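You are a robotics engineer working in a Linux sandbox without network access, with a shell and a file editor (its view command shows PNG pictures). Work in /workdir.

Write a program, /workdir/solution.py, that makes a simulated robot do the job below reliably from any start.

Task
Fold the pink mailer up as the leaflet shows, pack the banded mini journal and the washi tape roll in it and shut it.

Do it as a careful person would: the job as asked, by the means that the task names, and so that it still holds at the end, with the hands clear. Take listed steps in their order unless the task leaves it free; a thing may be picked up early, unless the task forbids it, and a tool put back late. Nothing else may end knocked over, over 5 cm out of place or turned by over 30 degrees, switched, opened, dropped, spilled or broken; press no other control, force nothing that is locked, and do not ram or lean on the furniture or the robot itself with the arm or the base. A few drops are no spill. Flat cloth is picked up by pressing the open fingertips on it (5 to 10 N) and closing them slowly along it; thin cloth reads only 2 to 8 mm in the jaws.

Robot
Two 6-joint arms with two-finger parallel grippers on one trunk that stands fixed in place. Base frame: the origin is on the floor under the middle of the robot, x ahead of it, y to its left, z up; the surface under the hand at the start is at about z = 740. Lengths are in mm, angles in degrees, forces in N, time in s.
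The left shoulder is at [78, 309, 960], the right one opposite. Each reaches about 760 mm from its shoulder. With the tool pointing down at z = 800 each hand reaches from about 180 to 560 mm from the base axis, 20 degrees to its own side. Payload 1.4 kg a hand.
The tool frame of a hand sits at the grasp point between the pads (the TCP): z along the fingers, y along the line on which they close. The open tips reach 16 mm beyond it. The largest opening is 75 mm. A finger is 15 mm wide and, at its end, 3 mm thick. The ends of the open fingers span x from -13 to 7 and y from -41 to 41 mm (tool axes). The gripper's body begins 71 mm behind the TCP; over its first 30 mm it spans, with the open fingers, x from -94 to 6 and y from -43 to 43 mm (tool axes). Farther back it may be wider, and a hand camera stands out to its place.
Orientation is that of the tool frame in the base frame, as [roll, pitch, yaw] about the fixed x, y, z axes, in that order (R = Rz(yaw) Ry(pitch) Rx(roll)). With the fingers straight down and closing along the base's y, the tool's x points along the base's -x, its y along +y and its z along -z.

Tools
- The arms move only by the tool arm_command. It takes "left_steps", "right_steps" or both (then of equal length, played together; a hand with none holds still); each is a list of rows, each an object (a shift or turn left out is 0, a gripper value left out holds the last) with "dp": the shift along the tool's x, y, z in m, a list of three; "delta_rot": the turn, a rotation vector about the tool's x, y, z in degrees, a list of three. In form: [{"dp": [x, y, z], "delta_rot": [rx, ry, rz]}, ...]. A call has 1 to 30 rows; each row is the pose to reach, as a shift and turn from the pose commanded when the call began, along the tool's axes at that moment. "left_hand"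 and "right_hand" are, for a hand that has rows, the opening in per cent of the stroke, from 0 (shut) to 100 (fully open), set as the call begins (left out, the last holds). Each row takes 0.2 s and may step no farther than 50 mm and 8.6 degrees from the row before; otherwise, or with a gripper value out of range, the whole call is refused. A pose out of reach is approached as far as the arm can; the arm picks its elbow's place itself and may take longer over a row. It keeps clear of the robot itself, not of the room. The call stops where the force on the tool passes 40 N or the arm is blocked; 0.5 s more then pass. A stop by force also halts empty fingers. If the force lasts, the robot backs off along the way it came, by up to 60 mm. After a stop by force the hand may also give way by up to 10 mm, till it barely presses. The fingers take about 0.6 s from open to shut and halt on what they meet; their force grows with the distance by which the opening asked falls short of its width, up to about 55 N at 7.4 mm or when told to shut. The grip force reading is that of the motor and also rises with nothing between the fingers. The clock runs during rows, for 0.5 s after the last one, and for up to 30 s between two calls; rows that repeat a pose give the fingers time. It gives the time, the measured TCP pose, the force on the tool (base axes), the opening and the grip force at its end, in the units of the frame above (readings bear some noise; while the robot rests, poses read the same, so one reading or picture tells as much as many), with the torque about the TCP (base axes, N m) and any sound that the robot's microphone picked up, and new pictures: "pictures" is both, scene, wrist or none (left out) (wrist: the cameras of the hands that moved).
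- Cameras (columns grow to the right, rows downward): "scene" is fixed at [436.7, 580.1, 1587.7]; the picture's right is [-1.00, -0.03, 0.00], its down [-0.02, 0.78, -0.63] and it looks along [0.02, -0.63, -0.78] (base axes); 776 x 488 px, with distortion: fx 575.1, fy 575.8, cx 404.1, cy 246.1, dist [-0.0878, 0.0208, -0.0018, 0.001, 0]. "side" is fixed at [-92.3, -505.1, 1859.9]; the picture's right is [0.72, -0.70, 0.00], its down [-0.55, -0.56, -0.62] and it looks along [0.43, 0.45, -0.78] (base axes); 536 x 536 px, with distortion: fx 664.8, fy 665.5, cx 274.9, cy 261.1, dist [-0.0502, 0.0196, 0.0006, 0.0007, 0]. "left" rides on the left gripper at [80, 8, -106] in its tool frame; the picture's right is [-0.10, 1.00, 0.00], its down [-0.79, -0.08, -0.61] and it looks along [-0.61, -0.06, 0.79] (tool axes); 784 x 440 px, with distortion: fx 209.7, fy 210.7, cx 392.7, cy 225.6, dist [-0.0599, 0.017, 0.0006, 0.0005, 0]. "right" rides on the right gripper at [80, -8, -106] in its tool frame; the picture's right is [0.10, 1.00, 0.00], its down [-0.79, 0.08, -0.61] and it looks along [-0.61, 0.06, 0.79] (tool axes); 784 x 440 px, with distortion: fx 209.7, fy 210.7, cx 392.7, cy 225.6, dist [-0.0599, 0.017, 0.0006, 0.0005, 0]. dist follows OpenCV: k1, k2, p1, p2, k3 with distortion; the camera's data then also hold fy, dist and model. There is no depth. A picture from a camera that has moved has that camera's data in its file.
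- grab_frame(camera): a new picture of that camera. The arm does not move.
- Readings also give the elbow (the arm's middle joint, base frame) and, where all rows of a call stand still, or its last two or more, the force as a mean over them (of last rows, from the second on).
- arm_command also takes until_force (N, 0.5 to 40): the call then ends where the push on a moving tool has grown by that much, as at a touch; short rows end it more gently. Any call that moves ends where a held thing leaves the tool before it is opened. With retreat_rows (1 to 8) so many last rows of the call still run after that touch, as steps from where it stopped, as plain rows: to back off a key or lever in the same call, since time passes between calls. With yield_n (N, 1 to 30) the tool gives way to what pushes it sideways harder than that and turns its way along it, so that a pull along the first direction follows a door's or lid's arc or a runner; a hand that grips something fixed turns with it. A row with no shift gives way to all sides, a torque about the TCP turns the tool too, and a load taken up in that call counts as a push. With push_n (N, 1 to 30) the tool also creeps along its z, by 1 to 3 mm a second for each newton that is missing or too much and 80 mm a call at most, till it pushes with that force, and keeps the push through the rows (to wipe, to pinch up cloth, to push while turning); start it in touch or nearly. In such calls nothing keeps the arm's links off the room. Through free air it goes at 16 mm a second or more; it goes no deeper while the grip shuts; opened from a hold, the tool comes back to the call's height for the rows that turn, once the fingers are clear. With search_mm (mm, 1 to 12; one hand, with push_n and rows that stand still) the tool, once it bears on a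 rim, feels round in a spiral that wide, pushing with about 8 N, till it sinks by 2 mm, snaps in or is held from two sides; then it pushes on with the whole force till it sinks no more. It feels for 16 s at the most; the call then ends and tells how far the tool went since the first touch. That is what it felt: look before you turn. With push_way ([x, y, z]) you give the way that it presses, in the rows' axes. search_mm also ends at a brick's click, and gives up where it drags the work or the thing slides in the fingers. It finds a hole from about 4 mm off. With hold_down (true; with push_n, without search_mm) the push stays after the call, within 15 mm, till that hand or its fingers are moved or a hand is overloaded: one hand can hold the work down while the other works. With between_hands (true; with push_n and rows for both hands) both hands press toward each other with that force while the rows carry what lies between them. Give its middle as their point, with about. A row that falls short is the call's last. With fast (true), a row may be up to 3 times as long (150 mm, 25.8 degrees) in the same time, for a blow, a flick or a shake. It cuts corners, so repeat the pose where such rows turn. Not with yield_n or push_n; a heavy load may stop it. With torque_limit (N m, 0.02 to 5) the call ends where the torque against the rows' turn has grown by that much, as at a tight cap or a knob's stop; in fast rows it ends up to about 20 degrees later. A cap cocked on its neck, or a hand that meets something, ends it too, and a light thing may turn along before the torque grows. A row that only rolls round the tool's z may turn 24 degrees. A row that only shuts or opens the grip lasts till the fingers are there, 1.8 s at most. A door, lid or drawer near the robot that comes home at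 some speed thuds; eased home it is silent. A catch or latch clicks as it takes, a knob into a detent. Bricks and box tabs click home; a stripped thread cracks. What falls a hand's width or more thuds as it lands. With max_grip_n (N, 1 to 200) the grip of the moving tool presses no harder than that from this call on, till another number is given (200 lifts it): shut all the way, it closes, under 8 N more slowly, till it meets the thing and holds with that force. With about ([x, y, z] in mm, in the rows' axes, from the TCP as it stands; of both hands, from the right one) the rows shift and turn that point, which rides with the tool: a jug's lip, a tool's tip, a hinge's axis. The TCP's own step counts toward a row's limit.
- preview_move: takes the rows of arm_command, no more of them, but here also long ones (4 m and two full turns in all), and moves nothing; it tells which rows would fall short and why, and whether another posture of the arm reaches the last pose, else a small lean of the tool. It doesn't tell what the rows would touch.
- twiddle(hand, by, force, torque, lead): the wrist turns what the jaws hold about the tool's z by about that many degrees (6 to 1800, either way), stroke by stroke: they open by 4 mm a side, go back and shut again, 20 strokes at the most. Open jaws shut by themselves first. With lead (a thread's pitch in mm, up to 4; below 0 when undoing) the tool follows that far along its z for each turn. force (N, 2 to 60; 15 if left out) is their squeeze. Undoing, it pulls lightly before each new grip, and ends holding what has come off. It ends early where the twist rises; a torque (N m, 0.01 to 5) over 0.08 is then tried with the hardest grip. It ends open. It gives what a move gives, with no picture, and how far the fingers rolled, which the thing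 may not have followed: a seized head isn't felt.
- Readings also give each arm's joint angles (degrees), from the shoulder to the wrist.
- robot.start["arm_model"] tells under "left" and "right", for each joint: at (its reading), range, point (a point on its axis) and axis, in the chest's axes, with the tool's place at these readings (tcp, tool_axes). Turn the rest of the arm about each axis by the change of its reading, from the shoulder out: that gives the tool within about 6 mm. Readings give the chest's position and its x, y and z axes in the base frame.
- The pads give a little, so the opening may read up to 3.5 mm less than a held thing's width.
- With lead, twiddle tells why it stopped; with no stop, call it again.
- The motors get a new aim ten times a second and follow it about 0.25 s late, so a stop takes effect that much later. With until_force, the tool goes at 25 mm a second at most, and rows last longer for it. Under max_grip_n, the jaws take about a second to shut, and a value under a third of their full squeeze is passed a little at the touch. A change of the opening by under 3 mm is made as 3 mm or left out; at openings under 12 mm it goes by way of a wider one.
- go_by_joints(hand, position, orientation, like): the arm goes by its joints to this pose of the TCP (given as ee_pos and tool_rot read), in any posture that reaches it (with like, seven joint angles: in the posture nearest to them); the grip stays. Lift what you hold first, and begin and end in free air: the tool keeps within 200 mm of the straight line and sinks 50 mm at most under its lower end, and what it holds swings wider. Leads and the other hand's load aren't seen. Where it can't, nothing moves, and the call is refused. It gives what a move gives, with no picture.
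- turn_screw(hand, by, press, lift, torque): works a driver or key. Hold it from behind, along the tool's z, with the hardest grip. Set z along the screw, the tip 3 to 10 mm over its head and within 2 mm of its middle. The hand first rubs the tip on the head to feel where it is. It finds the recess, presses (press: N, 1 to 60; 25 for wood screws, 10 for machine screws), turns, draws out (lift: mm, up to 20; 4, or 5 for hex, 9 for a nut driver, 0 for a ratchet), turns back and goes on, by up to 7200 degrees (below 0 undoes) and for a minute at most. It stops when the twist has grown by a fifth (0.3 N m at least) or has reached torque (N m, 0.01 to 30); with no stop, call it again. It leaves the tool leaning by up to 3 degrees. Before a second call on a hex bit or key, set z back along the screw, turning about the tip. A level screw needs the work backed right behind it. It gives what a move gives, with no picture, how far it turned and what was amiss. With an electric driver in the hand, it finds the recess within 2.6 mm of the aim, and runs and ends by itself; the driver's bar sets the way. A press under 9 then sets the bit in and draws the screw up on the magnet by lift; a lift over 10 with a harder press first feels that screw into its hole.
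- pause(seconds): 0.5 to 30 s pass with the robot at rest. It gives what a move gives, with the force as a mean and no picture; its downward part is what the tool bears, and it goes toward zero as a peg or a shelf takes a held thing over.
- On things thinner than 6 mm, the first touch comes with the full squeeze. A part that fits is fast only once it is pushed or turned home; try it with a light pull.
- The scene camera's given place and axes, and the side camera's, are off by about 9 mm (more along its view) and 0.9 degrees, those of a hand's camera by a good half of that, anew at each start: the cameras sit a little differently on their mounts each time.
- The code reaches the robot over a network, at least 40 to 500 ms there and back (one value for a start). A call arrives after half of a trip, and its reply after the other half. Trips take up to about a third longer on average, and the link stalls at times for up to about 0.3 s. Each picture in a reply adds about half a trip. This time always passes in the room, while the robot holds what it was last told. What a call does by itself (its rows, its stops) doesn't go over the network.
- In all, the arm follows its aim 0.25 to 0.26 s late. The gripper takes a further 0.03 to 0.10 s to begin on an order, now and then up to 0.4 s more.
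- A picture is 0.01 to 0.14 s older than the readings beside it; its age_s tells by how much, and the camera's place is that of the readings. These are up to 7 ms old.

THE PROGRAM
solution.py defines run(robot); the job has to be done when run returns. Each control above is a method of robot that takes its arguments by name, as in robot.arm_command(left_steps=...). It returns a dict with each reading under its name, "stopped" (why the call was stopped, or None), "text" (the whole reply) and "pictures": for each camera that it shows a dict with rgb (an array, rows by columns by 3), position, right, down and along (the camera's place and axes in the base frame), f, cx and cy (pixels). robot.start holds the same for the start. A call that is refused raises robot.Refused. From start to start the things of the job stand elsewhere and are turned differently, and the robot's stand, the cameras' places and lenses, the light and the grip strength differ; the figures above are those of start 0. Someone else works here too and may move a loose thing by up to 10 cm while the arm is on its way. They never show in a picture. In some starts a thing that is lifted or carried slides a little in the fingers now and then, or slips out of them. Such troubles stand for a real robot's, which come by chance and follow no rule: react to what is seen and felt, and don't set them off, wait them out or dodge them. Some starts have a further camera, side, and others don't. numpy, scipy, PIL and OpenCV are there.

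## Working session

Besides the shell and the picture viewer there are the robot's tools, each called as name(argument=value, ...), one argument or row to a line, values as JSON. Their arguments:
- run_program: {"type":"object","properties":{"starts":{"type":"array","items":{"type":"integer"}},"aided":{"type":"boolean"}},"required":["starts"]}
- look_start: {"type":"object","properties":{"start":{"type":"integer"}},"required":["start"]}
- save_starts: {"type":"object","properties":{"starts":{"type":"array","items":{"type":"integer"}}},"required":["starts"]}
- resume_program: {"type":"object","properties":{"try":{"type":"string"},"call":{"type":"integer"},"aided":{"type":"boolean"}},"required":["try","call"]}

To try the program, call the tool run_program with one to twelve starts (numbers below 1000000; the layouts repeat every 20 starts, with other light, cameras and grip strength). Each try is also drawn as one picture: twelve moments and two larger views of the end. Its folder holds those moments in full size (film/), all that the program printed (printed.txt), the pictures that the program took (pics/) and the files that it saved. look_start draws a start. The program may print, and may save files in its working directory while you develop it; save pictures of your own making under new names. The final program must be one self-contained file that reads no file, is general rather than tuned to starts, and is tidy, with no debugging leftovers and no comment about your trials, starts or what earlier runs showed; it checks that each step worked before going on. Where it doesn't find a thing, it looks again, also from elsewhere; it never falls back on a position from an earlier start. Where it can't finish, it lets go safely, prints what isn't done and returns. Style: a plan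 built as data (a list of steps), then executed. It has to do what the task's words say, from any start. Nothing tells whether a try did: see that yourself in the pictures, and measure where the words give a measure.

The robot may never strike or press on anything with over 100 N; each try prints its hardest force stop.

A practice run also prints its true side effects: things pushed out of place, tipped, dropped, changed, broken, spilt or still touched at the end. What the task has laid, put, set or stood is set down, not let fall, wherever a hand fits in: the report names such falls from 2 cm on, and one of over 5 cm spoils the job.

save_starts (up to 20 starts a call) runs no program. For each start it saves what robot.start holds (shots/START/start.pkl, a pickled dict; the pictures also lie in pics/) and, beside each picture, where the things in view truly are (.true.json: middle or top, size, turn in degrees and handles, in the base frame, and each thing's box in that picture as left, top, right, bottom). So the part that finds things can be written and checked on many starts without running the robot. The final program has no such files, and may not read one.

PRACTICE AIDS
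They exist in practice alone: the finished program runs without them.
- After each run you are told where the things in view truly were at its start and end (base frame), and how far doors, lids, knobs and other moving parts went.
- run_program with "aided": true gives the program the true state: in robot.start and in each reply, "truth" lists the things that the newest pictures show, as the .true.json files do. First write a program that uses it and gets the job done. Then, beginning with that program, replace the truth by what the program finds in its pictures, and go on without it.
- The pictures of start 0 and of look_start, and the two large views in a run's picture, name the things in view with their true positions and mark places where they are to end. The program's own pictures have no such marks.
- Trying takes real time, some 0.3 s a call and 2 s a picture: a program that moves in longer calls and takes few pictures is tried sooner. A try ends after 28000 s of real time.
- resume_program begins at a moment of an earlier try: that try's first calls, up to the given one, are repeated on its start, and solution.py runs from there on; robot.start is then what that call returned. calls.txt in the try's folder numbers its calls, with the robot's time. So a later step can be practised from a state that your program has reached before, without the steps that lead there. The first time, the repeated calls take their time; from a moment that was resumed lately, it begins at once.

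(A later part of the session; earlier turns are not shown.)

run_program(
  starts=[21,24,26,27,32,33,34,35],
  aided=true,
)

```text
start 21: the program ran to its end; ended at 958 s after 660 calls; force stops 1, the hardest at 40 N; side effects: none; picture: runs/124_start21/film.png
truly, at the start (base frame, mm): pink mailer middle [373.0, 236.0, 741.0], turned -127.0 degrees; banded mini journal middle [391.0, -110.0, 752.0], turned 63.0 degrees; pink mailer inside top [377.0, 234.0, 743.0], turned -127.0 degrees; washi tape roll middle [473.0, -158.0, 752.0], turned -121.0 degrees; pink mailer right front ear middle [246.0, 198.0, 741.0], turned to -0.0 degrees (shut 90.0, open 0.0); pink mailer right outer wall middle [303.0, 142.0, 741.0], turned to -0.0 degrees (shut 90.0, open 0.0); pink mailer right wall top middle [283.0, 117.0, 741.0], turned to -0.0 degrees (shut 90.0, open 0.0); pink mailer front wall middle [309.0, 285.0, 741.0], turned to 0.0 degrees (shut 90.0, open 0.0); pink mailer right inner wall middle [264.0, 91.0, 741.0], turned to 0.0 degrees (shut 90.0, open 0.0); pink mailer right back ear middle [372.0, 103.0, 741.0], turned to 0.0 degrees (shut 90.0, open 0.0); pink mailer back wall middle [438.0, 188.0, 741.0], turned to -0.0 degrees (shut 90.0, open 0.0); pink mailer left front ear middle [375.0, 370.0, 741.0], turned to -0.0 degrees (shut 90.0, open 0.0); pink mailer right lid wing middle [442.0, 62.0, 741.0], turned to 0.0 degrees (shut 90.0, open 0.0); pink mailer left outer wall middle [444.0, 330.0, 741.0], turned to -0.0 degrees (shut 90.0, open 0.0); pink mailer lid middle [501.0, 141.0, 741.0], turned to -0.0 degrees (shut 90.0, open 0.0); pink mailer left back ear middle [501.0, 275.0, 741.0], turned to 0.0 degrees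 (shut 90.0, open 0.0)
truly, at the end (base frame, mm): pink mailer middle [419.0, 60.0, 741.0], turned -83.0 degrees; banded mini journal middle [391.0, -110.0, 752.0], turned 63.0 degrees; pink mailer inside top [423.0, 60.0, 743.0], turned -83.0 degrees; washi tape roll middle [473.0, -158.0, 752.0], turned -121.0 degrees; pink mailer left inner wall middle [399.0, 214.0, 803.0], turned to 8.6 degrees (shut 90.0, open 0.0); pink mailer left lid wing middle [453.0, 163.0, 849.0], turned to 1.5 degrees (shut 90.0, open 0.0); pink mailer left wall top middle [401.0, 197.0, 776.0], turned to 16.5 degrees (shut 90.0, open 0.0); pink mailer right lid wing middle [478.0, -32.0, 850.0], turned to -0.7 degrees (shut 90.0, open 0.0); pink mailer right wall top middle [430.0, -25.0, 799.0], turned to 92.9 degrees (shut 90.0, open 0.0); order board middle [425.0, -130.0, 742.0], turned 59.0 degrees; pink mailer left outer wall middle [404.0, 171.0, 758.0], turned to 33.6 degrees (shut 90.0, open 0.0); pink mailer left front ear middle [378.0, 142.0, 770.0], turned to 84.8 degrees (shut 90.0, open 0.0); pink mailer right outer wall middle [430.0, -28.0, 771.0], turned to 89.5 degrees (shut 90.0, open 0.0); pink mailer right inner wall middle [429.0, -21.0, 771.0], turned to 86.4 degrees (shut 90.0, open 0.0); pink mailer left back ear middle [437.0, 149.0, 769.0], turned to 85.6 degrees (shut 90.0, open 0.0); pink mailer tuck flap middle [458.0, 65.0, 924.0], turned to 0.1 degrees (shut 90.0, open 0.0)
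truly, parts that move: pink mailer right front ear turns from 90 (shut) to 0 (open) degrees: -0 at the start, -14.4 to 133.5 on the way, 89.4 at the end; pink mailer right outer wall turns from 90 (shut) to 0 (open) degrees: -0 at the start, -0.1 to 90.4 on the way, 89.5 at the end; pink mailer right wall top turns from 90 (shut) to 0 (open) degrees: -0 at the start, -0 to 95 on the way, 92.9 at the end; pink mailer front wall turns from 90 (shut) to 0 (open) degrees: 0 at the start, 0 to 142 on the way, 88.1 at the end; pink mailer right inner wall turns from 90 (shut) to 0 (open) degrees: 0 at the start, 0 to 111.4 on the way, 86.4 at the end; pink mailer right back ear turns from 90 (shut) to 0 (open) degrees: 0 at the start, -18.7 to 144.6 on the way, 89.4 at the end; pink mailer back wall turns from 90 (shut) to 0 (open) degrees: -0 at the start, -1.6 to 90.3 on the way, 89.2 at the end; pink mailer left front ear turns from 90 (shut) to 0 (open) degrees: -0 at the start, -16.7 to 142.8 on the way, 84.8 at the end
LEFT stand2 ['lift', 'stand2', 'stand2', 'stand2', 'stand2'] 0 cheats 1 clicks 861s

start 24: the program ran to its end; ended at 1732 s after 1152 calls; force stops 0; side effects: none; picture: runs/124_start24/film.png
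truly, at the start (base frame, mm): pink mailer middle [291.0, 91.0, 741.0], turned -105.0 degrees; banded mini journal middle [354.0, -211.0, 752.0], turned 8.0 degrees; pink mailer inside top [295.0, 90.0, 743.0], turned -105.0 degrees; washi tape roll middle [361.0, -305.0, 752.0], turned -176.0 degrees; order board middle [357.0, -251.0, 742.0], turned 4.0 degrees; pink mailer left inner wall middle [337.0, 267.0, 741.0], turned to -0.0 degrees (shut 90.0, open 0.0); pink mailer right inner wall middle [245.0, -84.0, 741.0], turned to -0.0 degrees (shut 90.0, open 0.0); pink mailer left wall top middle [329.0, 236.0, 741.0], turned to -0.0 degrees (shut 90.0, open 0.0); pink mailer right lid wing middle [421.0, -44.0, 741.0], turned to 0.0 degrees (shut 90.0, open 0.0); pink mailer right back ear middle [340.0, -33.0, 741.0], turned to 0.0 degrees (shut 90.0, open 0.0); pink mailer right wall top middle [253.0, -53.0, 741.0], turned to -0.0 degrees (shut 90.0, open 0.0); pink mailer left outer wall middle [321.0, 205.0, 741.0], turned to -0.0 degrees (shut 90.0, open 0.0); pink mailer right outer wall middle [261.0, -22.0, 741.0], turned to -0.0 degrees (shut 90.0, open 0.0); pink mailer left front ear middle [242.0, 215.0, 741.0], turned to -0.0 degrees (shut 90.0, open 0.0); pink mailer left back ear middle [395.0, 175.0, 741.0], turned to 0.0 degrees (shut 90.0, open 0.0); pink mailer lid middle [445.0, 51.0, 741.0], turned to -0.0 degrees (shut 90.0, open 0.0)
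truly, at the end (base frame, mm): pink mailer middle [267.0, 124.0, 741.0], turned -117.0 degrees; banded mini journal middle [274.0, 141.0, 751.0], turned -115.0 degrees; pink mailer inside top [270.0, 122.0, 743.0], turned -117.0 degrees; washi tape roll middle [232.0, 80.0, 751.0], turned 156.0 degrees; pink mailer left lid wing middle [319.0, 184.0, 844.0], turned to 90.4 degrees (shut 90.0, open 0.0); pink mailer left wall top middle [305.0, 200.0, 799.0], turned to 94.5 degrees (shut 90.0, open 0.0); pink mailer right lid wing middle [250.0, 47.0, 844.0], turned to 91.4 degrees (shut 90.0, open 0.0); pink mailer left outer wall middle [306.0, 203.0, 771.0], turned to 89.6 degrees (shut 90.0, open 0.0); pink mailer left inner wall middle [303.0, 197.0, 771.0], turned to 84.7 degrees (shut 90.0, open 0.0); pink mailer lid middle [303.0, 106.0, 848.0], turned to 11.1 degrees (shut 90.0, open 0.0); pink mailer right back ear middle [254.0, 34.0, 769.0], turned to 87.3 degrees (shut 90.0, open 0.0); pink mailer right wall top middle [213.0, 17.0, 793.0], turned to 47.5 degrees (shut 90.0, open 0.0); pink mailer right inner wall middle [226.0, 43.0, 799.0], turned to 70.9 degrees (shut 90.0, open 0.0); pink mailer tuck flap middle [271.0, 122.0, 894.0], turned to 85.8 degrees (shut 90.0, open 0.0); pink mailer back wall middle [312.0, 101.0, 771.0], turned to 90.8 degrees (shut 90.0, open 0.0); pink mailer right outer wall middle [220.0, 30.0, 766.0], turned to 55.9 degrees (shut 90.0, open 0.0)
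truly, parts that move: pink mailer left inner wall turns from 90 (shut) to 0 (open) degrees: -0 at the start, -0 to 112.3 on the way, 84.7 at the end; pink mailer right inner wall turns from 90 (shut) to 0 (open) degrees: -0 at the start, -0 to 111.2 on the way, 70.9 at the end; pink mailer left wall top turns from 90 (shut) to 0 (open) degrees: -0 at the start, -0 to 94.9 on the way, 94.5 at the end; pink mailer right lid wing turns from 90 (shut) to 0 (open) degrees: 0 at the start, -2 to 154.3 on the way, 91.4 at the end; pink mailer right back ear turns from 90 (shut) to 0 (open) degrees: 0 at the start, -18.6 to 142.8 on the way, 87.3 at the end; pink mailer right wall top turns from 90 (shut) to 0 (open) degrees: -0 at the start, -0 to 94.1 on the way, 47.5 at the end; pink mailer left outer wall turns from 90 (shut) to 0 (open) degrees: -0 at the start, -5.1 to 90.5 on the way, 89.6 at the end; pink mailer right outer wall turns from 90 (shut) to 0 (open) degrees: -0 at the start, -0.1 to 90.4 on the way, 55.9 at the end
LEFT shut ['roll2', 'bend', 'bend', 'shut', 'shut', 'shut', 'shut'] 0 cheats 1 clicks 1513s

start 26: the program ran to its end; ended at 1713 s after 1035 calls; force stops 0; side effects: none; picture: runs/124_start26/film.png
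truly, at the start (base frame, mm): pink mailer middle [235.0, 214.0, 741.0], turned -99.0 degrees; banded mini journal middle [289.0, -144.0, 752.0], turned 150.0 degrees; pink mailer inside top [239.0, 214.0, 743.0], turned -99.0 degrees; washi tape roll middle [342.0, -66.0, 752.0], turned -34.0 degrees; pink mailer back wall middle [315.0, 202.0, 741.0], turned to -0.0 degrees (shut 90.0, open 0.0); pink mailer left back ear middle [329.0, 309.0, 741.0], turned to 0.0 degrees (shut 90.0, open 0.0); pink mailer lid middle [393.0, 190.0, 741.0], turned to -0.0 degrees (shut 90.0, open 0.0); pink mailer left lid wing middle [408.0, 287.0, 741.0], turned to 0.0 degrees (shut 90.0, open 0.0); pink mailer left outer wall middle [253.0, 331.0, 741.0], turned to -0.0 degrees (shut 90.0, open 0.0); pink mailer left wall top middle [258.0, 363.0, 741.0], turned to -0.0 degrees (shut 90.0, open 0.0); pink mailer right back ear middle [297.0, 96.0, 741.0], turned to 0.0 degrees (shut 90.0, open 0.0); pink mailer front wall middle [156.0, 226.0, 741.0], turned to 0.0 degrees (shut 90.0, open 0.0); pink mailer right lid wing middle [378.0, 93.0, 741.0], turned to 0.0 degrees (shut 90.0, open 0.0); pink mailer left inner wall middle [262.0, 394.0, 741.0], turned to -0.0 degrees (shut 90.0, open 0.0); pink mailer tuck flap middle [467.0, 179.0, 741.0], turned to -0.0 degrees (shut 90.0, open 0.0); pink mailer left front ear middle [173.0, 332.0, 741.0], turned to -0.0 degrees (shut 90.0, open 0.0)
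truly, at the end (base frame, mm): pink mailer middle [401.0, 90.0, 741.0], turned -89.0 degrees; banded mini journal middle [399.0, 119.0, 751.0], turned 93.0 degrees; pink mailer inside top [405.0, 90.0, 743.0], turned -89.0 degrees; washi tape roll middle [386.0, 58.0, 751.0], turned -75.0 degrees; pink mailer left lid wing middle [397.0, 167.0, 812.0], turned to 89.8 degrees (shut 90.0, open 0.0); pink mailer right lid wing middle [400.0, 15.0, 812.0], turned to 94.4 degrees (shut 90.0, open 0.0); pink mailer right wall top middle [403.0, 5.0, 799.0], turned to 91.9 degrees (shut 90.0, open 0.0); pink mailer left wall top middle [399.0, 176.0, 799.0], turned to 94.0 degrees (shut 90.0, open 0.0); order board middle [311.0, -111.0, 742.0], turned 146.0 degrees; pink mailer right outer wall middle [403.0, 2.0, 771.0], turned to 89.5 degrees (shut 90.0, open 0.0); pink mailer left outer wall middle [399.0, 179.0, 771.0], turned to 89.5 degrees (shut 90.0, open 0.0); pink mailer tuck flap middle [348.0, 89.0, 847.0], turned to 63.5 degrees (shut 90.0, open 0.0); pink mailer lid middle [411.0, 91.0, 829.0], turned to 52.8 degrees (shut 90.0, open 0.0); pink mailer front wall middle [350.0, 89.0, 770.0], turned to 90.7 degrees (shut 90.0, open 0.0); mailer leaflet middle [706.0, 89.0, 873.0], turned -100.0 degrees
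truly, parts that move: pink mailer back wall turns from 90 (shut) to 0 (open) degrees: -0 at the start, -0.2 to 91.3 on the way, 91 at the end; pink mailer left back ear turns from 90 (shut) to 0 (open) degrees: 0 at the start, -20.6 to 142 on the way, 89.5 at the end; pink mailer lid turns from 90 (shut) to 0 (open) degrees: -0 at the start, -1.1 to 85.9 on the way, 52.8 at the end; pink mailer left lid wing turns from 90 (shut) to 0 (open) degrees: 0 at the start, -0.6 to 150.4 on the way, 89.8 at the end; pink mailer left outer wall turns from 90 (shut) to 0 (open) degrees: -0 at the start, -4.2 to 90.4 on the way, 89.5 at the end; pink mailer left wall top turns from 90 (shut) to 0 (open) degrees: -0 at the start, -0 to 99.2 on the way, 94 at the end; pink mailer right back ear turns from 90 (shut) to 0 (open) degrees: 0 at the start, -18.8 to 144 on the way, 89.4 at the end; pink mailer front wall turns from 90 (shut) to 0 (open) degrees: 0 at the start, -0.1 to 142.4 on the way, 90.7 at the end
LEFT shut ['end', 'shut', 'shut', 'shut', 'shut'] 0 cheats 2 clicks 1416s

start 27: the program ran to its end; ended at 1487 s after 995 calls; force stops 0; side effects: none; picture: runs/124_start27/film.png
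truly, at the start (base frame, mm): pink mailer middle [325.0, 184.0, 741.0], turned -60.0 degrees; banded mini journal middle [488.0, -197.0, 752.0], turned 176.0 degrees; pink mailer inside top [329.0, 186.0, 743.0], turned -60.0 degrees; washi tape roll middle [500.0, -103.0, 752.0], turned -8.0 degrees; pink mailer back wall middle [395.0, 224.0, 741.0], turned to -0.0 degrees (shut 90.0, open 0.0); pink mailer left outer wall middle [267.0, 286.0, 741.0], turned to -0.0 degrees (shut 90.0, open 0.0); pink mailer left back ear middle [341.0, 316.0, 741.0], turned to 0.0 degrees (shut 90.0, open 0.0); pink mailer front wall middle [255.0, 144.0, 741.0], turned to 0.0 degrees (shut 90.0, open 0.0); pink mailer left wall top middle [251.0, 314.0, 741.0], turned to -0.0 degrees (shut 90.0, open 0.0); pink mailer left front ear middle [203.0, 238.0, 741.0], turned to -0.0 degrees (shut 90.0, open 0.0); pink mailer lid middle [464.0, 262.0, 741.0], turned to -0.0 degrees (shut 90.0, open 0.0); pink mailer left lid wing middle [416.0, 348.0, 741.0], turned to 0.0 degrees (shut 90.0, open 0.0); pink mailer right back ear middle [447.0, 129.0, 741.0], turned to 0.0 degrees (shut 90.0, open 0.0); pink mailer left inner wall middle [236.0, 342.0, 741.0], turned to -0.0 degrees (shut 90.0, open 0.0); pink mailer right outer wall middle [383.0, 82.0, 741.0], turned to -0.0 degrees (shut 90.0, open 0.0); pink mailer right front ear middle [309.0, 51.0, 741.0], turned to -0.0 degrees (shut 90.0, open 0.0)
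truly, at the end (base frame, mm): pink mailer middle [391.0, 89.0, 741.0], turned -88.0 degrees; banded mini journal middle [380.0, 106.0, 751.0], turned 92.0 degrees; pink mailer inside top [395.0, 89.0, 743.0], turned -88.0 degrees; washi tape roll middle [376.0, 55.0, 751.0], turned -34.0 degrees; pink mailer left lid wing middle [386.0, 166.0, 812.0], turned to 89.5 degrees (shut 90.0, open 0.0); pink mailer left wall top middle [389.0, 174.0, 799.0], turned to 94.1 degrees (shut 90.0, open 0.0); pink mailer right lid wing middle [392.0, 14.0, 812.0], turned to 95.6 degrees (shut 90.0, open 0.0); pink mailer right wall top middle [394.0, 4.0, 800.0], turned to 89.3 degrees (shut 90.0, open 0.0); pink mailer left outer wall middle [388.0, 177.0, 771.0], turned to 89.5 degrees (shut 90.0, open 0.0); pink mailer right outer wall middle [394.0, 0.0, 771.0], turned to 89.5 degrees (shut 90.0, open 0.0); pink mailer tuck flap middle [339.0, 87.0, 848.0], turned to 61.0 degrees (shut 90.0, open 0.0); pink mailer lid middle [402.0, 89.0, 829.0], turned to 52.7 degrees (shut 90.0, open 0.0); order board middle [493.0, -157.0, 742.0], turned 172.0 degrees; pink mailer front wall middle [340.0, 87.0, 770.0], turned to 90.7 degrees (shut 90.0, open 0.0); mailer leaflet middle [764.0, 137.0, 873.0], turned -94.0 degrees
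truly, parts that move: pink mailer back wall turns from 90 (shut) to 0 (open) degrees: -0 at the start, -1.1 to 91.3 on the way, 90.9 at the end; pink mailer left outer wall turns from 90 (shut) to 0 (open) degrees: -0 at the start, -3.3 to 90.4 on the way, 89.5 at the end; pink mailer left back ear turns from 90 (shut) to 0 (open) degrees: 0 at the start, -20.7 to 145.7 on the way, 90 at the end; pink mailer front wall turns from 90 (shut) to 0 (open) degrees: 0 at the start, 0 to 142.6 on the way, 90.7 at the end; pink mailer left wall top turns from 90 (shut) to 0 (open) degrees: -0 at the start, -0 to 99.4 on the way, 94.1 at the end; pink mailer left front ear turns from 90 (shut) to 0 (open) degrees: -0 at the start, -18 to 141.7 on the way, 89.4 at the end; pink mailer lid turns from 90 (shut) to 0 (open) degrees: -0 at the start, -1.1 to 85.8 on the way, 52.7 at the end; pink mailer left lid wing turns from 90 (shut) to 0 (open) degrees: 0 at the start, -0.5 to 150.2 on the way, 89.5 at the end
LEFT shut ['wing1', 'shut', 'shut', 'shut', 'shut'] 0 cheats 2 clicks 1297s

start 32: the program ran to its end; ended at 1101 s after 724 calls; force stops 0; side effects: none; picture: runs/124_start32/film.png
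truly, at the start (base frame, mm): pink mailer middle [401.0, 212.0, 741.0], turned -120.0 degrees; banded mini journal middle [343.0, -159.0, 752.0], turned 146.0 degrees; pink mailer inside top [404.0, 210.0, 743.0], turned -120.0 degrees; washi tape roll middle [400.0, -84.0, 752.0], turned -38.0 degrees; pink mailer front wall middle [331.0, 252.0, 741.0], turned to 0.0 degrees (shut 90.0, open 0.0); pink mailer right front ear middle [279.0, 158.0, 741.0], turned to -0.0 degrees (shut 90.0, open 0.0); pink mailer right outer wall middle [342.0, 110.0, 741.0], turned to -0.0 degrees (shut 90.0, open 0.0); pink mailer left front ear middle [386.0, 344.0, 741.0], turned to -0.0 degrees (shut 90.0, open 0.0); pink mailer right wall top middle [326.0, 82.0, 741.0], turned to -0.0 degrees (shut 90.0, open 0.0); pink mailer left outer wall middle [460.0, 313.0, 741.0], turned to -0.0 degrees (shut 90.0, open 0.0); pink mailer back wall middle [471.0, 171.0, 741.0], turned to -0.0 degrees (shut 90.0, open 0.0); pink mailer right back ear middle [415.0, 79.0, 741.0], turned to 0.0 degrees (shut 90.0, open 0.0); pink mailer right inner wall middle [310.0, 55.0, 741.0], turned to -0.0 degrees (shut 90.0, open 0.0); pink mailer left wall top middle [476.0, 341.0, 741.0], turned to -0.0 degrees (shut 90.0, open 0.0); pink mailer left back ear middle [523.0, 265.0, 741.0], turned to 0.0 degrees (shut 90.0, open 0.0); pink mailer left inner wall middle [492.0, 369.0, 741.0], turned to -0.0 degrees (shut 90.0, open 0.0)
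truly, at the end (base frame, mm): pink mailer right wall top middle [402.0, 6.0, 799.0], turned to 92.9 degrees (shut 90.0, open 0.0); pink mailer left wall top middle [401.0, 177.0, 799.0], turned to 94.2 degrees (shut 90.0, open 0.0); order board middle [367.0, -127.0, 742.0], turned 142.0 degrees; pink mailer right outer wall middle [402.0, 3.0, 771.0], turned to 89.5 degrees (shut 90.0, open 0.0); pink mailer left outer wall middle [401.0, 180.0, 771.0], turned to 89.5 degrees (shut 90.0, open 0.0); pink mailer left lid wing middle [402.0, 168.0, 776.0], turned to 89.9 degrees (shut 90.0, open 0.0); pink mailer right inner wall middle [402.0, 10.0, 771.0], turned to 86.4 degrees (shut 90.0, open 0.0); pink mailer right lid wing middle [403.0, 16.0, 776.0], turned to 94.2 degrees (shut 90.0, open 0.0); pink mailer left inner wall middle [401.0, 173.0, 771.0], turned to 85.1 degrees (shut 90.0, open 0.0); pink mailer lid middle [402.0, 91.0, 797.0], turned to 91.4 degrees (shut 90.0, open 0.0); pink mailer front wall middle [350.0, 91.0, 770.0], turned to 89.2 degrees (shut 90.0, open 0.0); pink mailer tuck flap middle [353.0, 91.0, 770.0], turned to 88.2 degrees (shut 90.0, open 0.0); pink mailer back wall middle [452.0, 92.0, 771.0], turned to 91.2 degrees (shut 90.0, open 0.0); mailer leaflet middle [787.0, 250.0, 873.0], turned -96.0 degrees
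truly, parts that move: pink mailer front wall turns from 90 (shut) to 0 (open) degrees: 0 at the start, -0.2 to 142.8 on the way, 89.2 at the end; pink mailer right front ear turns from 90 (shut) to 0 (open) degrees: -0 at the start, -16.7 to 134.3 on the way, 89.4 at the end; pink mailer right outer wall turns from 90 (shut) to 0 (open) degrees: -0 at the start, -0 to 90.4 on the way, 89.5 at the end; pink mailer left front ear turns from 90 (shut) to 0 (open) degrees: -0 at the start, -18.6 to 145.4 on the way, 89.4 at the end; pink mailer right wall top turns from 90 (shut) to 0 (open) degrees: -0 at the start, -0 to 94.2 on the way, 92.9 at the end; pink mailer left outer wall turns from 90 (shut) to 0 (open) degrees: -0 at the start, -3.7 to 90.4 on the way, 89.5 at the end; pink mailer back wall turns from 90 (shut) to 0 (open) degrees: -0 at the start, -0.3 to 91.3 on the way, 91.2 at the end; pink mailer right back ear turns from 90 (shut) to 0 (open) degrees: 0 at the start, -19.6 to 144.4 on the way, 89.4 at the end
done [] 0 cheats 2 clicks 984s

start 33: the program ran to its end; ended at 1129 s after 755 calls; force stops 0; side effects: none; picture: runs/124_start33/film.png
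truly, at the start (base frame, mm): pink mailer middle [341.0, 152.0, 741.0], turned -84.0 degrees; banded mini journal middle [378.0, -200.0, 752.0], turned -91.0 degrees; pink mailer inside top [345.0, 152.0, 743.0], turned -84.0 degrees; washi tape roll middle [284.0, -193.0, 752.0], turned 85.0 degrees; pink mailer front wall middle [261.0, 144.0, 741.0], turned to 0.0 degrees (shut 90.0, open 0.0); pink mailer right front ear middle [273.0, 37.0, 741.0], turned to -0.0 degrees (shut 90.0, open 0.0); pink mailer right outer wall middle [352.0, 35.0, 741.0], turned to -0.0 degrees (shut 90.0, open 0.0); pink mailer back wall middle [421.0, 160.0, 741.0], turned to -0.0 degrees (shut 90.0, open 0.0); pink mailer left front ear middle [251.0, 251.0, 741.0], turned to -0.0 degrees (shut 90.0, open 0.0); pink mailer right wall top middle [355.0, 3.0, 741.0], turned to -0.0 degrees (shut 90.0, open 0.0); pink mailer left outer wall middle [329.0, 269.0, 741.0], turned to -0.0 degrees (shut 90.0, open 0.0); pink mailer right back ear middle [430.0, 53.0, 741.0], turned to 0.0 degrees (shut 90.0, open 0.0); pink mailer right inner wall middle [359.0, -29.0, 741.0], turned to -0.0 degrees (shut 90.0, open 0.0); pink mailer left wall top middle [326.0, 301.0, 741.0], turned to -0.0 degrees (shut 90.0, open 0.0); pink mailer left back ear middle [409.0, 267.0, 741.0], turned to 0.0 degrees (shut 90.0, open 0.0); pink mailer lid middle [499.0, 168.0, 741.0], turned to -0.0 degrees (shut 90.0, open 0.0)
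truly, at the end (base frame, mm): pink mailer left wall top middle [396.0, 178.0, 799.0], turned to 94.1 degrees (shut 90.0, open 0.0); pink mailer right wall top middle [400.0, 8.0, 799.0], turned to 93.6 degrees (shut 90.0, open 0.0); pink mailer left outer wall middle [396.0, 182.0, 771.0], turned to 89.5 degrees (shut 90.0, open 0.0); pink mailer right outer wall middle [400.0, 5.0, 771.0], turned to 89.5 degrees (shut 90.0, open 0.0); pink mailer left lid wing middle [397.0, 170.0, 776.0], turned to 89.9 degrees (shut 90.0, open 0.0); pink mailer left inner wall middle [396.0, 174.0, 771.0], turned to 85.2 degrees (shut 90.0, open 0.0); pink mailer right lid wing middle [401.0, 17.0, 776.0], turned to 91.9 degrees (shut 90.0, open 0.0); pink mailer right inner wall middle [400.0, 12.0, 771.0], turned to 85.7 degrees (shut 90.0, open 0.0); order board middle [338.0, -197.0, 742.0], turned -95.0 degrees; pink mailer lid middle [398.0, 93.0, 797.0], turned to 91.4 degrees (shut 90.0, open 0.0); pink mailer front wall middle [346.0, 92.0, 770.0], turned to 89.3 degrees (shut 90.0, open 0.0); pink mailer tuck flap middle [349.0, 92.0, 770.0], turned to 88.1 degrees (shut 90.0, open 0.0); pink mailer back wall middle [449.0, 94.0, 771.0], turned to 91.1 degrees (shut 90.0, open 0.0); mailer leaflet middle [726.0, 84.0, 873.0], turned -86.0 degrees
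truly, parts that move: pink mailer front wall turns from 90 (shut) to 0 (open) degrees: 0 at the start, 0 to 142.6 on the way, 89.3 at the end; pink mailer right front ear turns from 90 (shut) to 0 (open) degrees: -0 at the start, -16.1 to 135.4 on the way, 89.4 at the end; pink mailer right outer wall turns from 90 (shut) to 0 (open) degrees: -0 at the start, -0 to 90.4 on the way, 89.5 at the end; pink mailer back wall turns from 90 (shut) to 0 (open) degrees: -0 at the start, -1.1 to 91.3 on the way, 91.1 at the end; pink mailer left front ear turns from 90 (shut) to 0 (open) degrees: -0 at the start, -18 to 143.3 on the way, 89.4 at the end; pink mailer right wall top turns from 90 (shut) to 0 (open) degrees: -0 at the start, -0 to 94.5 on the way, 93.6 at the end; pink mailer left outer wall turns from 90 (shut) to 0 (open) degrees: -0 at the start, -4.7 to 90.4 on the way, 89.5 at the end; pink mailer right back ear turns from 90 (shut) to 0 (open) degrees: 0 at the start, -18.8 to 142.9 on the way, 89.4 at the end
done [] 0 cheats 2 clicks 990s

start 34: the program ran to its end; ended at 1501 s after 827 calls; force stops 0; side effects: none; picture: runs/124_start34/film.png
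truly, at the start (base frame, mm): pink mailer middle [407.0, 151.0, 741.0], turned -72.0 degrees; banded mini journal middle [505.0, -134.0, 752.0], turned 132.0 degrees; pink mailer inside top [411.0, 152.0, 743.0], turned -72.0 degrees; washi tape roll middle [580.0, -75.0, 752.0], turned -52.0 degrees; pink mailer left front ear middle [299.0, 229.0, 741.0], turned to -0.0 degrees (shut 90.0, open 0.0); pink mailer left outer wall middle [371.0, 263.0, 741.0], turned to -0.0 degrees (shut 90.0, open 0.0); pink mailer left wall top middle [361.0, 294.0, 741.0], turned to -0.0 degrees (shut 90.0, open 0.0); pink mailer front wall middle [331.0, 126.0, 741.0], turned to 0.0 degrees (shut 90.0, open 0.0); pink mailer left inner wall middle [351.0, 324.0, 741.0], turned to -0.0 degrees (shut 90.0, open 0.0); pink mailer left back ear middle [449.0, 278.0, 741.0], turned to 0.0 degrees (shut 90.0, open 0.0); pink mailer back wall middle [484.0, 176.0, 741.0], turned to -0.0 degrees (shut 90.0, open 0.0); pink mailer right front ear middle [365.0, 25.0, 741.0], turned to -0.0 degrees (shut 90.0, open 0.0); pink mailer left lid wing middle [529.0, 294.0, 741.0], turned to 0.0 degrees (shut 90.0, open 0.0); pink mailer right outer wall middle [443.0, 39.0, 741.0], turned to -0.0 degrees (shut 90.0, open 0.0); pink mailer lid middle [559.0, 200.0, 741.0], turned to -0.0 degrees (shut 90.0, open 0.0); pink mailer right inner wall middle [463.0, -21.0, 741.0], turned to -0.0 degrees (shut 90.0, open 0.0)
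truly, at the end (base frame, mm): pink mailer middle [389.0, 91.0, 741.0], turned -93.0 degrees; pink mailer right wall top middle [385.0, 6.0, 799.0], turned to 90.6 degrees (shut 90.0, open 0.0); pink mailer left wall top middle [393.0, 176.0, 799.0], turned to 93.7 degrees (shut 90.0, open 0.0); pink mailer right outer wall middle [385.0, 3.0, 771.0], turned to 89.5 degrees (shut 90.0, open 0.0); pink mailer right inner wall middle [385.0, 10.0, 771.0], turned to 88.7 degrees (shut 90.0, open 0.0); pink mailer left outer wall middle [393.0, 179.0, 771.0], turned to 89.5 degrees (shut 90.0, open 0.0); pink mailer right lid wing middle [387.0, 16.0, 776.0], turned to 94.1 degrees (shut 90.0, open 0.0); pink mailer left lid wing middle [393.0, 168.0, 776.0], turned to 89.6 degrees (shut 90.0, open 0.0); pink mailer left inner wall middle [392.0, 172.0, 771.0], turned to 85.6 degrees (shut 90.0, open 0.0); pink mailer lid middle [389.0, 91.0, 797.0], turned to 91.3 degrees (shut 90.0, open 0.0); pink mailer front wall middle [337.0, 93.0, 770.0], turned to 89.3 degrees (shut 90.0, open 0.0); pink mailer tuck flap middle [340.0, 93.0, 770.0], turned to 88.2 degrees (shut 90.0, open 0.0); order board middle [536.0, -110.0, 742.0], turned 127.0 degrees; pink mailer back wall middle [440.0, 89.0, 771.0], turned to 91.1 degrees (shut 90.0, open 0.0)
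truly, parts that move: pink mailer left front ear turns from 90 (shut) to 0 (open) degrees: -0 at the start, -18.3 to 144.6 on the way, 89.4 at the end; pink mailer left outer wall turns from 90 (shut) to 0 (open) degrees: -0 at the start, -4.4 to 90.5 on the way, 89.5 at the end; pink mailer left wall top turns from 90 (shut) to 0 (open) degrees: -0 at the start, -0 to 99.4 on the way, 93.7 at the end; pink mailer front wall turns from 90 (shut) to 0 (open) degrees: 0 at the start, 0 to 142.7 on the way, 89.3 at the end; pink mailer left inner wall turns from 90 (shut) to 0 (open) degrees: -0 at the start, -0 to 112 on the way, 85.6 at the end; pink mailer left back ear turns from 90 (shut) to 0 (open) degrees: 0 at the start, -20 to 146 on the way, 90.1 at the end; pink mailer back wall turns from 90 (shut) to 0 (open) degrees: -0 at the start, -0.8 to 91.3 on the way, 91.1 at the end; pink mailer right front ear turns from 90 (shut) to 0 (open) degrees: -0 at the start, -15.8 to 135 on the way, 89.4 at the end
done ['roll2', 'wing1'] 0 cheats 2 clicks 1194s

start 35: the program ran to its end; ended at 1047 s after 786 calls; force stops 0; side effects: order journal was dropped, not set down; banded mini journal was let fall 7 cm into its place; picture: runs/124_start35/film.png
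truly, at the start (base frame, mm): pink mailer middle [297.0, 228.0, 741.0], turned -97.0 degrees; banded mini journal middle [347.0, -95.0, 752.0], turned -21.0 degrees; pink mailer inside top [301.0, 227.0, 743.0], turned -97.0 degrees; washi tape roll middle [307.0, -181.0, 752.0], turned 155.0 degrees; pink mailer front wall middle [218.0, 237.0, 741.0], turned to 0.0 degrees (shut 90.0, open 0.0); pink mailer left outer wall middle [311.0, 345.0, 741.0], turned to -0.0 degrees (shut 90.0, open 0.0); pink mailer back wall middle [377.0, 219.0, 741.0], turned to -0.0 degrees (shut 90.0, open 0.0); pink mailer left front ear middle [231.0, 344.0, 741.0], turned to -0.0 degrees (shut 90.0, open 0.0); pink mailer left back ear middle [388.0, 326.0, 741.0], turned to 0.0 degrees (shut 90.0, open 0.0); pink mailer left wall top middle [314.0, 377.0, 741.0], turned to -0.0 degrees (shut 90.0, open 0.0); pink mailer left inner wall middle [318.0, 408.0, 741.0], turned to -0.0 degrees (shut 90.0, open 0.0); pink mailer right outer wall middle [284.0, 111.0, 741.0], turned to -0.0 degrees (shut 90.0, open 0.0); pink mailer right front ear middle [206.0, 130.0, 741.0], turned to -0.0 degrees (shut 90.0, open 0.0); pink mailer right back ear middle [364.0, 112.0, 741.0], turned to 0.0 degrees (shut 90.0, open 0.0); pink mailer lid middle [456.0, 210.0, 741.0], turned to -0.0 degrees (shut 90.0, open 0.0); pink mailer left lid wing middle [467.0, 307.0, 741.0], turned to 0.0 degrees (shut 90.0, open 0.0)
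truly, at the end (base frame, mm): pink mailer middle [401.0, 100.0, 741.0], turned -90.0 degrees; banded mini journal middle [398.0, -42.0, 751.0], turned 89.0 degrees; pink mailer inside top [405.0, 100.0, 743.0], turned -90.0 degrees; washi tape roll middle [383.0, 69.0, 751.0], turned 109.0 degrees; pink mailer left lid wing middle [450.0, 198.0, 850.0], turned to -0.1 degrees (shut 90.0, open 0.0); pink mailer right lid wing middle [450.0, 2.0, 850.0], turned to -1.1 degrees (shut 90.0, open 0.0); pink mailer right wall top middle [401.0, 15.0, 799.0], turned to 92.1 degrees (shut 90.0, open 0.0); pink mailer left wall top middle [401.0, 185.0, 800.0], turned to 80.4 degrees (shut 90.0, open 0.0); order board middle [331.0, -131.0, 742.0], turned -25.0 degrees; pink mailer right outer wall middle [401.0, 12.0, 771.0], turned to 89.5 degrees (shut 90.0, open 0.0); pink mailer left outer wall middle [401.0, 189.0, 771.0], turned to 89.6 degrees (shut 90.0, open 0.0); pink mailer right inner wall middle [401.0, 19.0, 771.0], turned to 87.2 degrees (shut 90.0, open 0.0); pink mailer left inner wall middle [401.0, 182.0, 772.0], turned to 98.8 degrees (shut 90.0, open 0.0); pink mailer tuck flap middle [446.0, 100.0, 924.0], turned to -0.8 degrees (shut 90.0, open 0.0); pink mailer lid middle [450.0, 100.0, 849.0], turned to 3.4 degrees (shut 90.0, open 0.0); pink mailer front wall middle [349.0, 100.0, 770.0], turned to 89.4 degrees (shut 90.0, open 0.0)
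truly, parts that move: pink mailer front wall turns from 90 (shut) to 0 (open) degrees: 0 at the start, 0 to 143.2 on the way, 89.4 at the end; pink mailer left outer wall turns from 90 (shut) to 0 (open) degrees: -0 at the start, -6.1 to 90.4 on the way, 89.6 at the end; pink mailer back wall turns from 90 (shut) to 0 (open) degrees: -0 at the start, -1.1 to 90.8 on the way, 90 at the end; pink mailer left front ear turns from 90 (shut) to 0 (open) degrees: -0 at the start, -19.4 to 143.6 on the way, 89.4 at the end; pink mailer left back ear turns from 90 (shut) to 0 (open) degrees: 0 at the start, -20.2 to 141.9 on the way, 89.5 at the end; pink mailer left wall top turns from 90 (shut) to 0 (open) degrees: -0 at the start, -0 to 98.9 on the way, 80.4 at the end; pink mailer left inner wall turns from 90 (shut) to 0 (open) degrees: -0 at the start, -0 to 112.8 on the way, 98.8 at the end; pink mailer right outer wall turns from 90 (shut) to 0 (open) degrees: -0 at the start, -0.2 to 90.4 on the way, 89.5 at the end
LEFT pack2 ['roll2', 'pack2', 'pack2', 'pack2', 'pack2'] 0 cheats 2 clicks 946s
```

```bash
cd /workdir && wc -l src/*.py && cat go.sh mk.sh && ls runs | tail -12 && cat r.py
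```

```text
   401 src/a_core.py
   128 src/b_model.py
    92 src/c2_eyes.py
    76 src/c3_push.py
   412 src/c_vision.py
   159 src/d1_bench.py
   754 src/d_skills.py
   106 src/dev.py
    92 src/e_plan.py
    19 src/old_nick.py
    44 src/old_pry.py
   212 src/old_skills4.py
  2495 total
#!/bin/sh
# go.sh TRY CALL first last [PEEK steps] [extra python]
cd /workdir
if [ "$1" = "-" ]; then st=None; else st="('$1',$2)"; fi
printf "PEEK='$5'\n$6\ndef run(robot): play(robot,$st,'$3','$4')\n" > e.py; ./mk.sh e.py
#!/bin/sh
cd /workdir; cat src/a_core.py src/b_model.py src/c_vision.py src/c2_eyes.py src/c3_push.py src/d1_bench.py src/d_skills.py src/e_plan.py src/dev.py $1 > solution.py; python3 -c "import solution"
120_start31
121_start27
122_start28
123_start31
124_start21
124_start24
124_start26
124_start27
124_start32
124_start33
124_start34
124_start35
import sys,glob,re
# r.py RUN [pattern]: digest of the logs of a batch
for d in sorted(glob.glob('/workdir/runs/%s_start*'%sys.argv[1]),key=lambda x:int(x.split('start')[-1])):
    try: L=open(d+'/log.txt').read().split('\n')
    except: continue
    pat=sys.argv[2] if len(sys.argv)>2 else r'^\w+: |TROUBLE|regrouped|STOP(?!.*left the tool)|out of reach|thud|look (1[0-9]|[2-9][0-9])|Error'
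    print('==',d.split('/')[-1]); [print(l[:int(sys.argv[3]) if len(sys.argv)>3 else 170]) for l in L if re.search(pat,l)]
```

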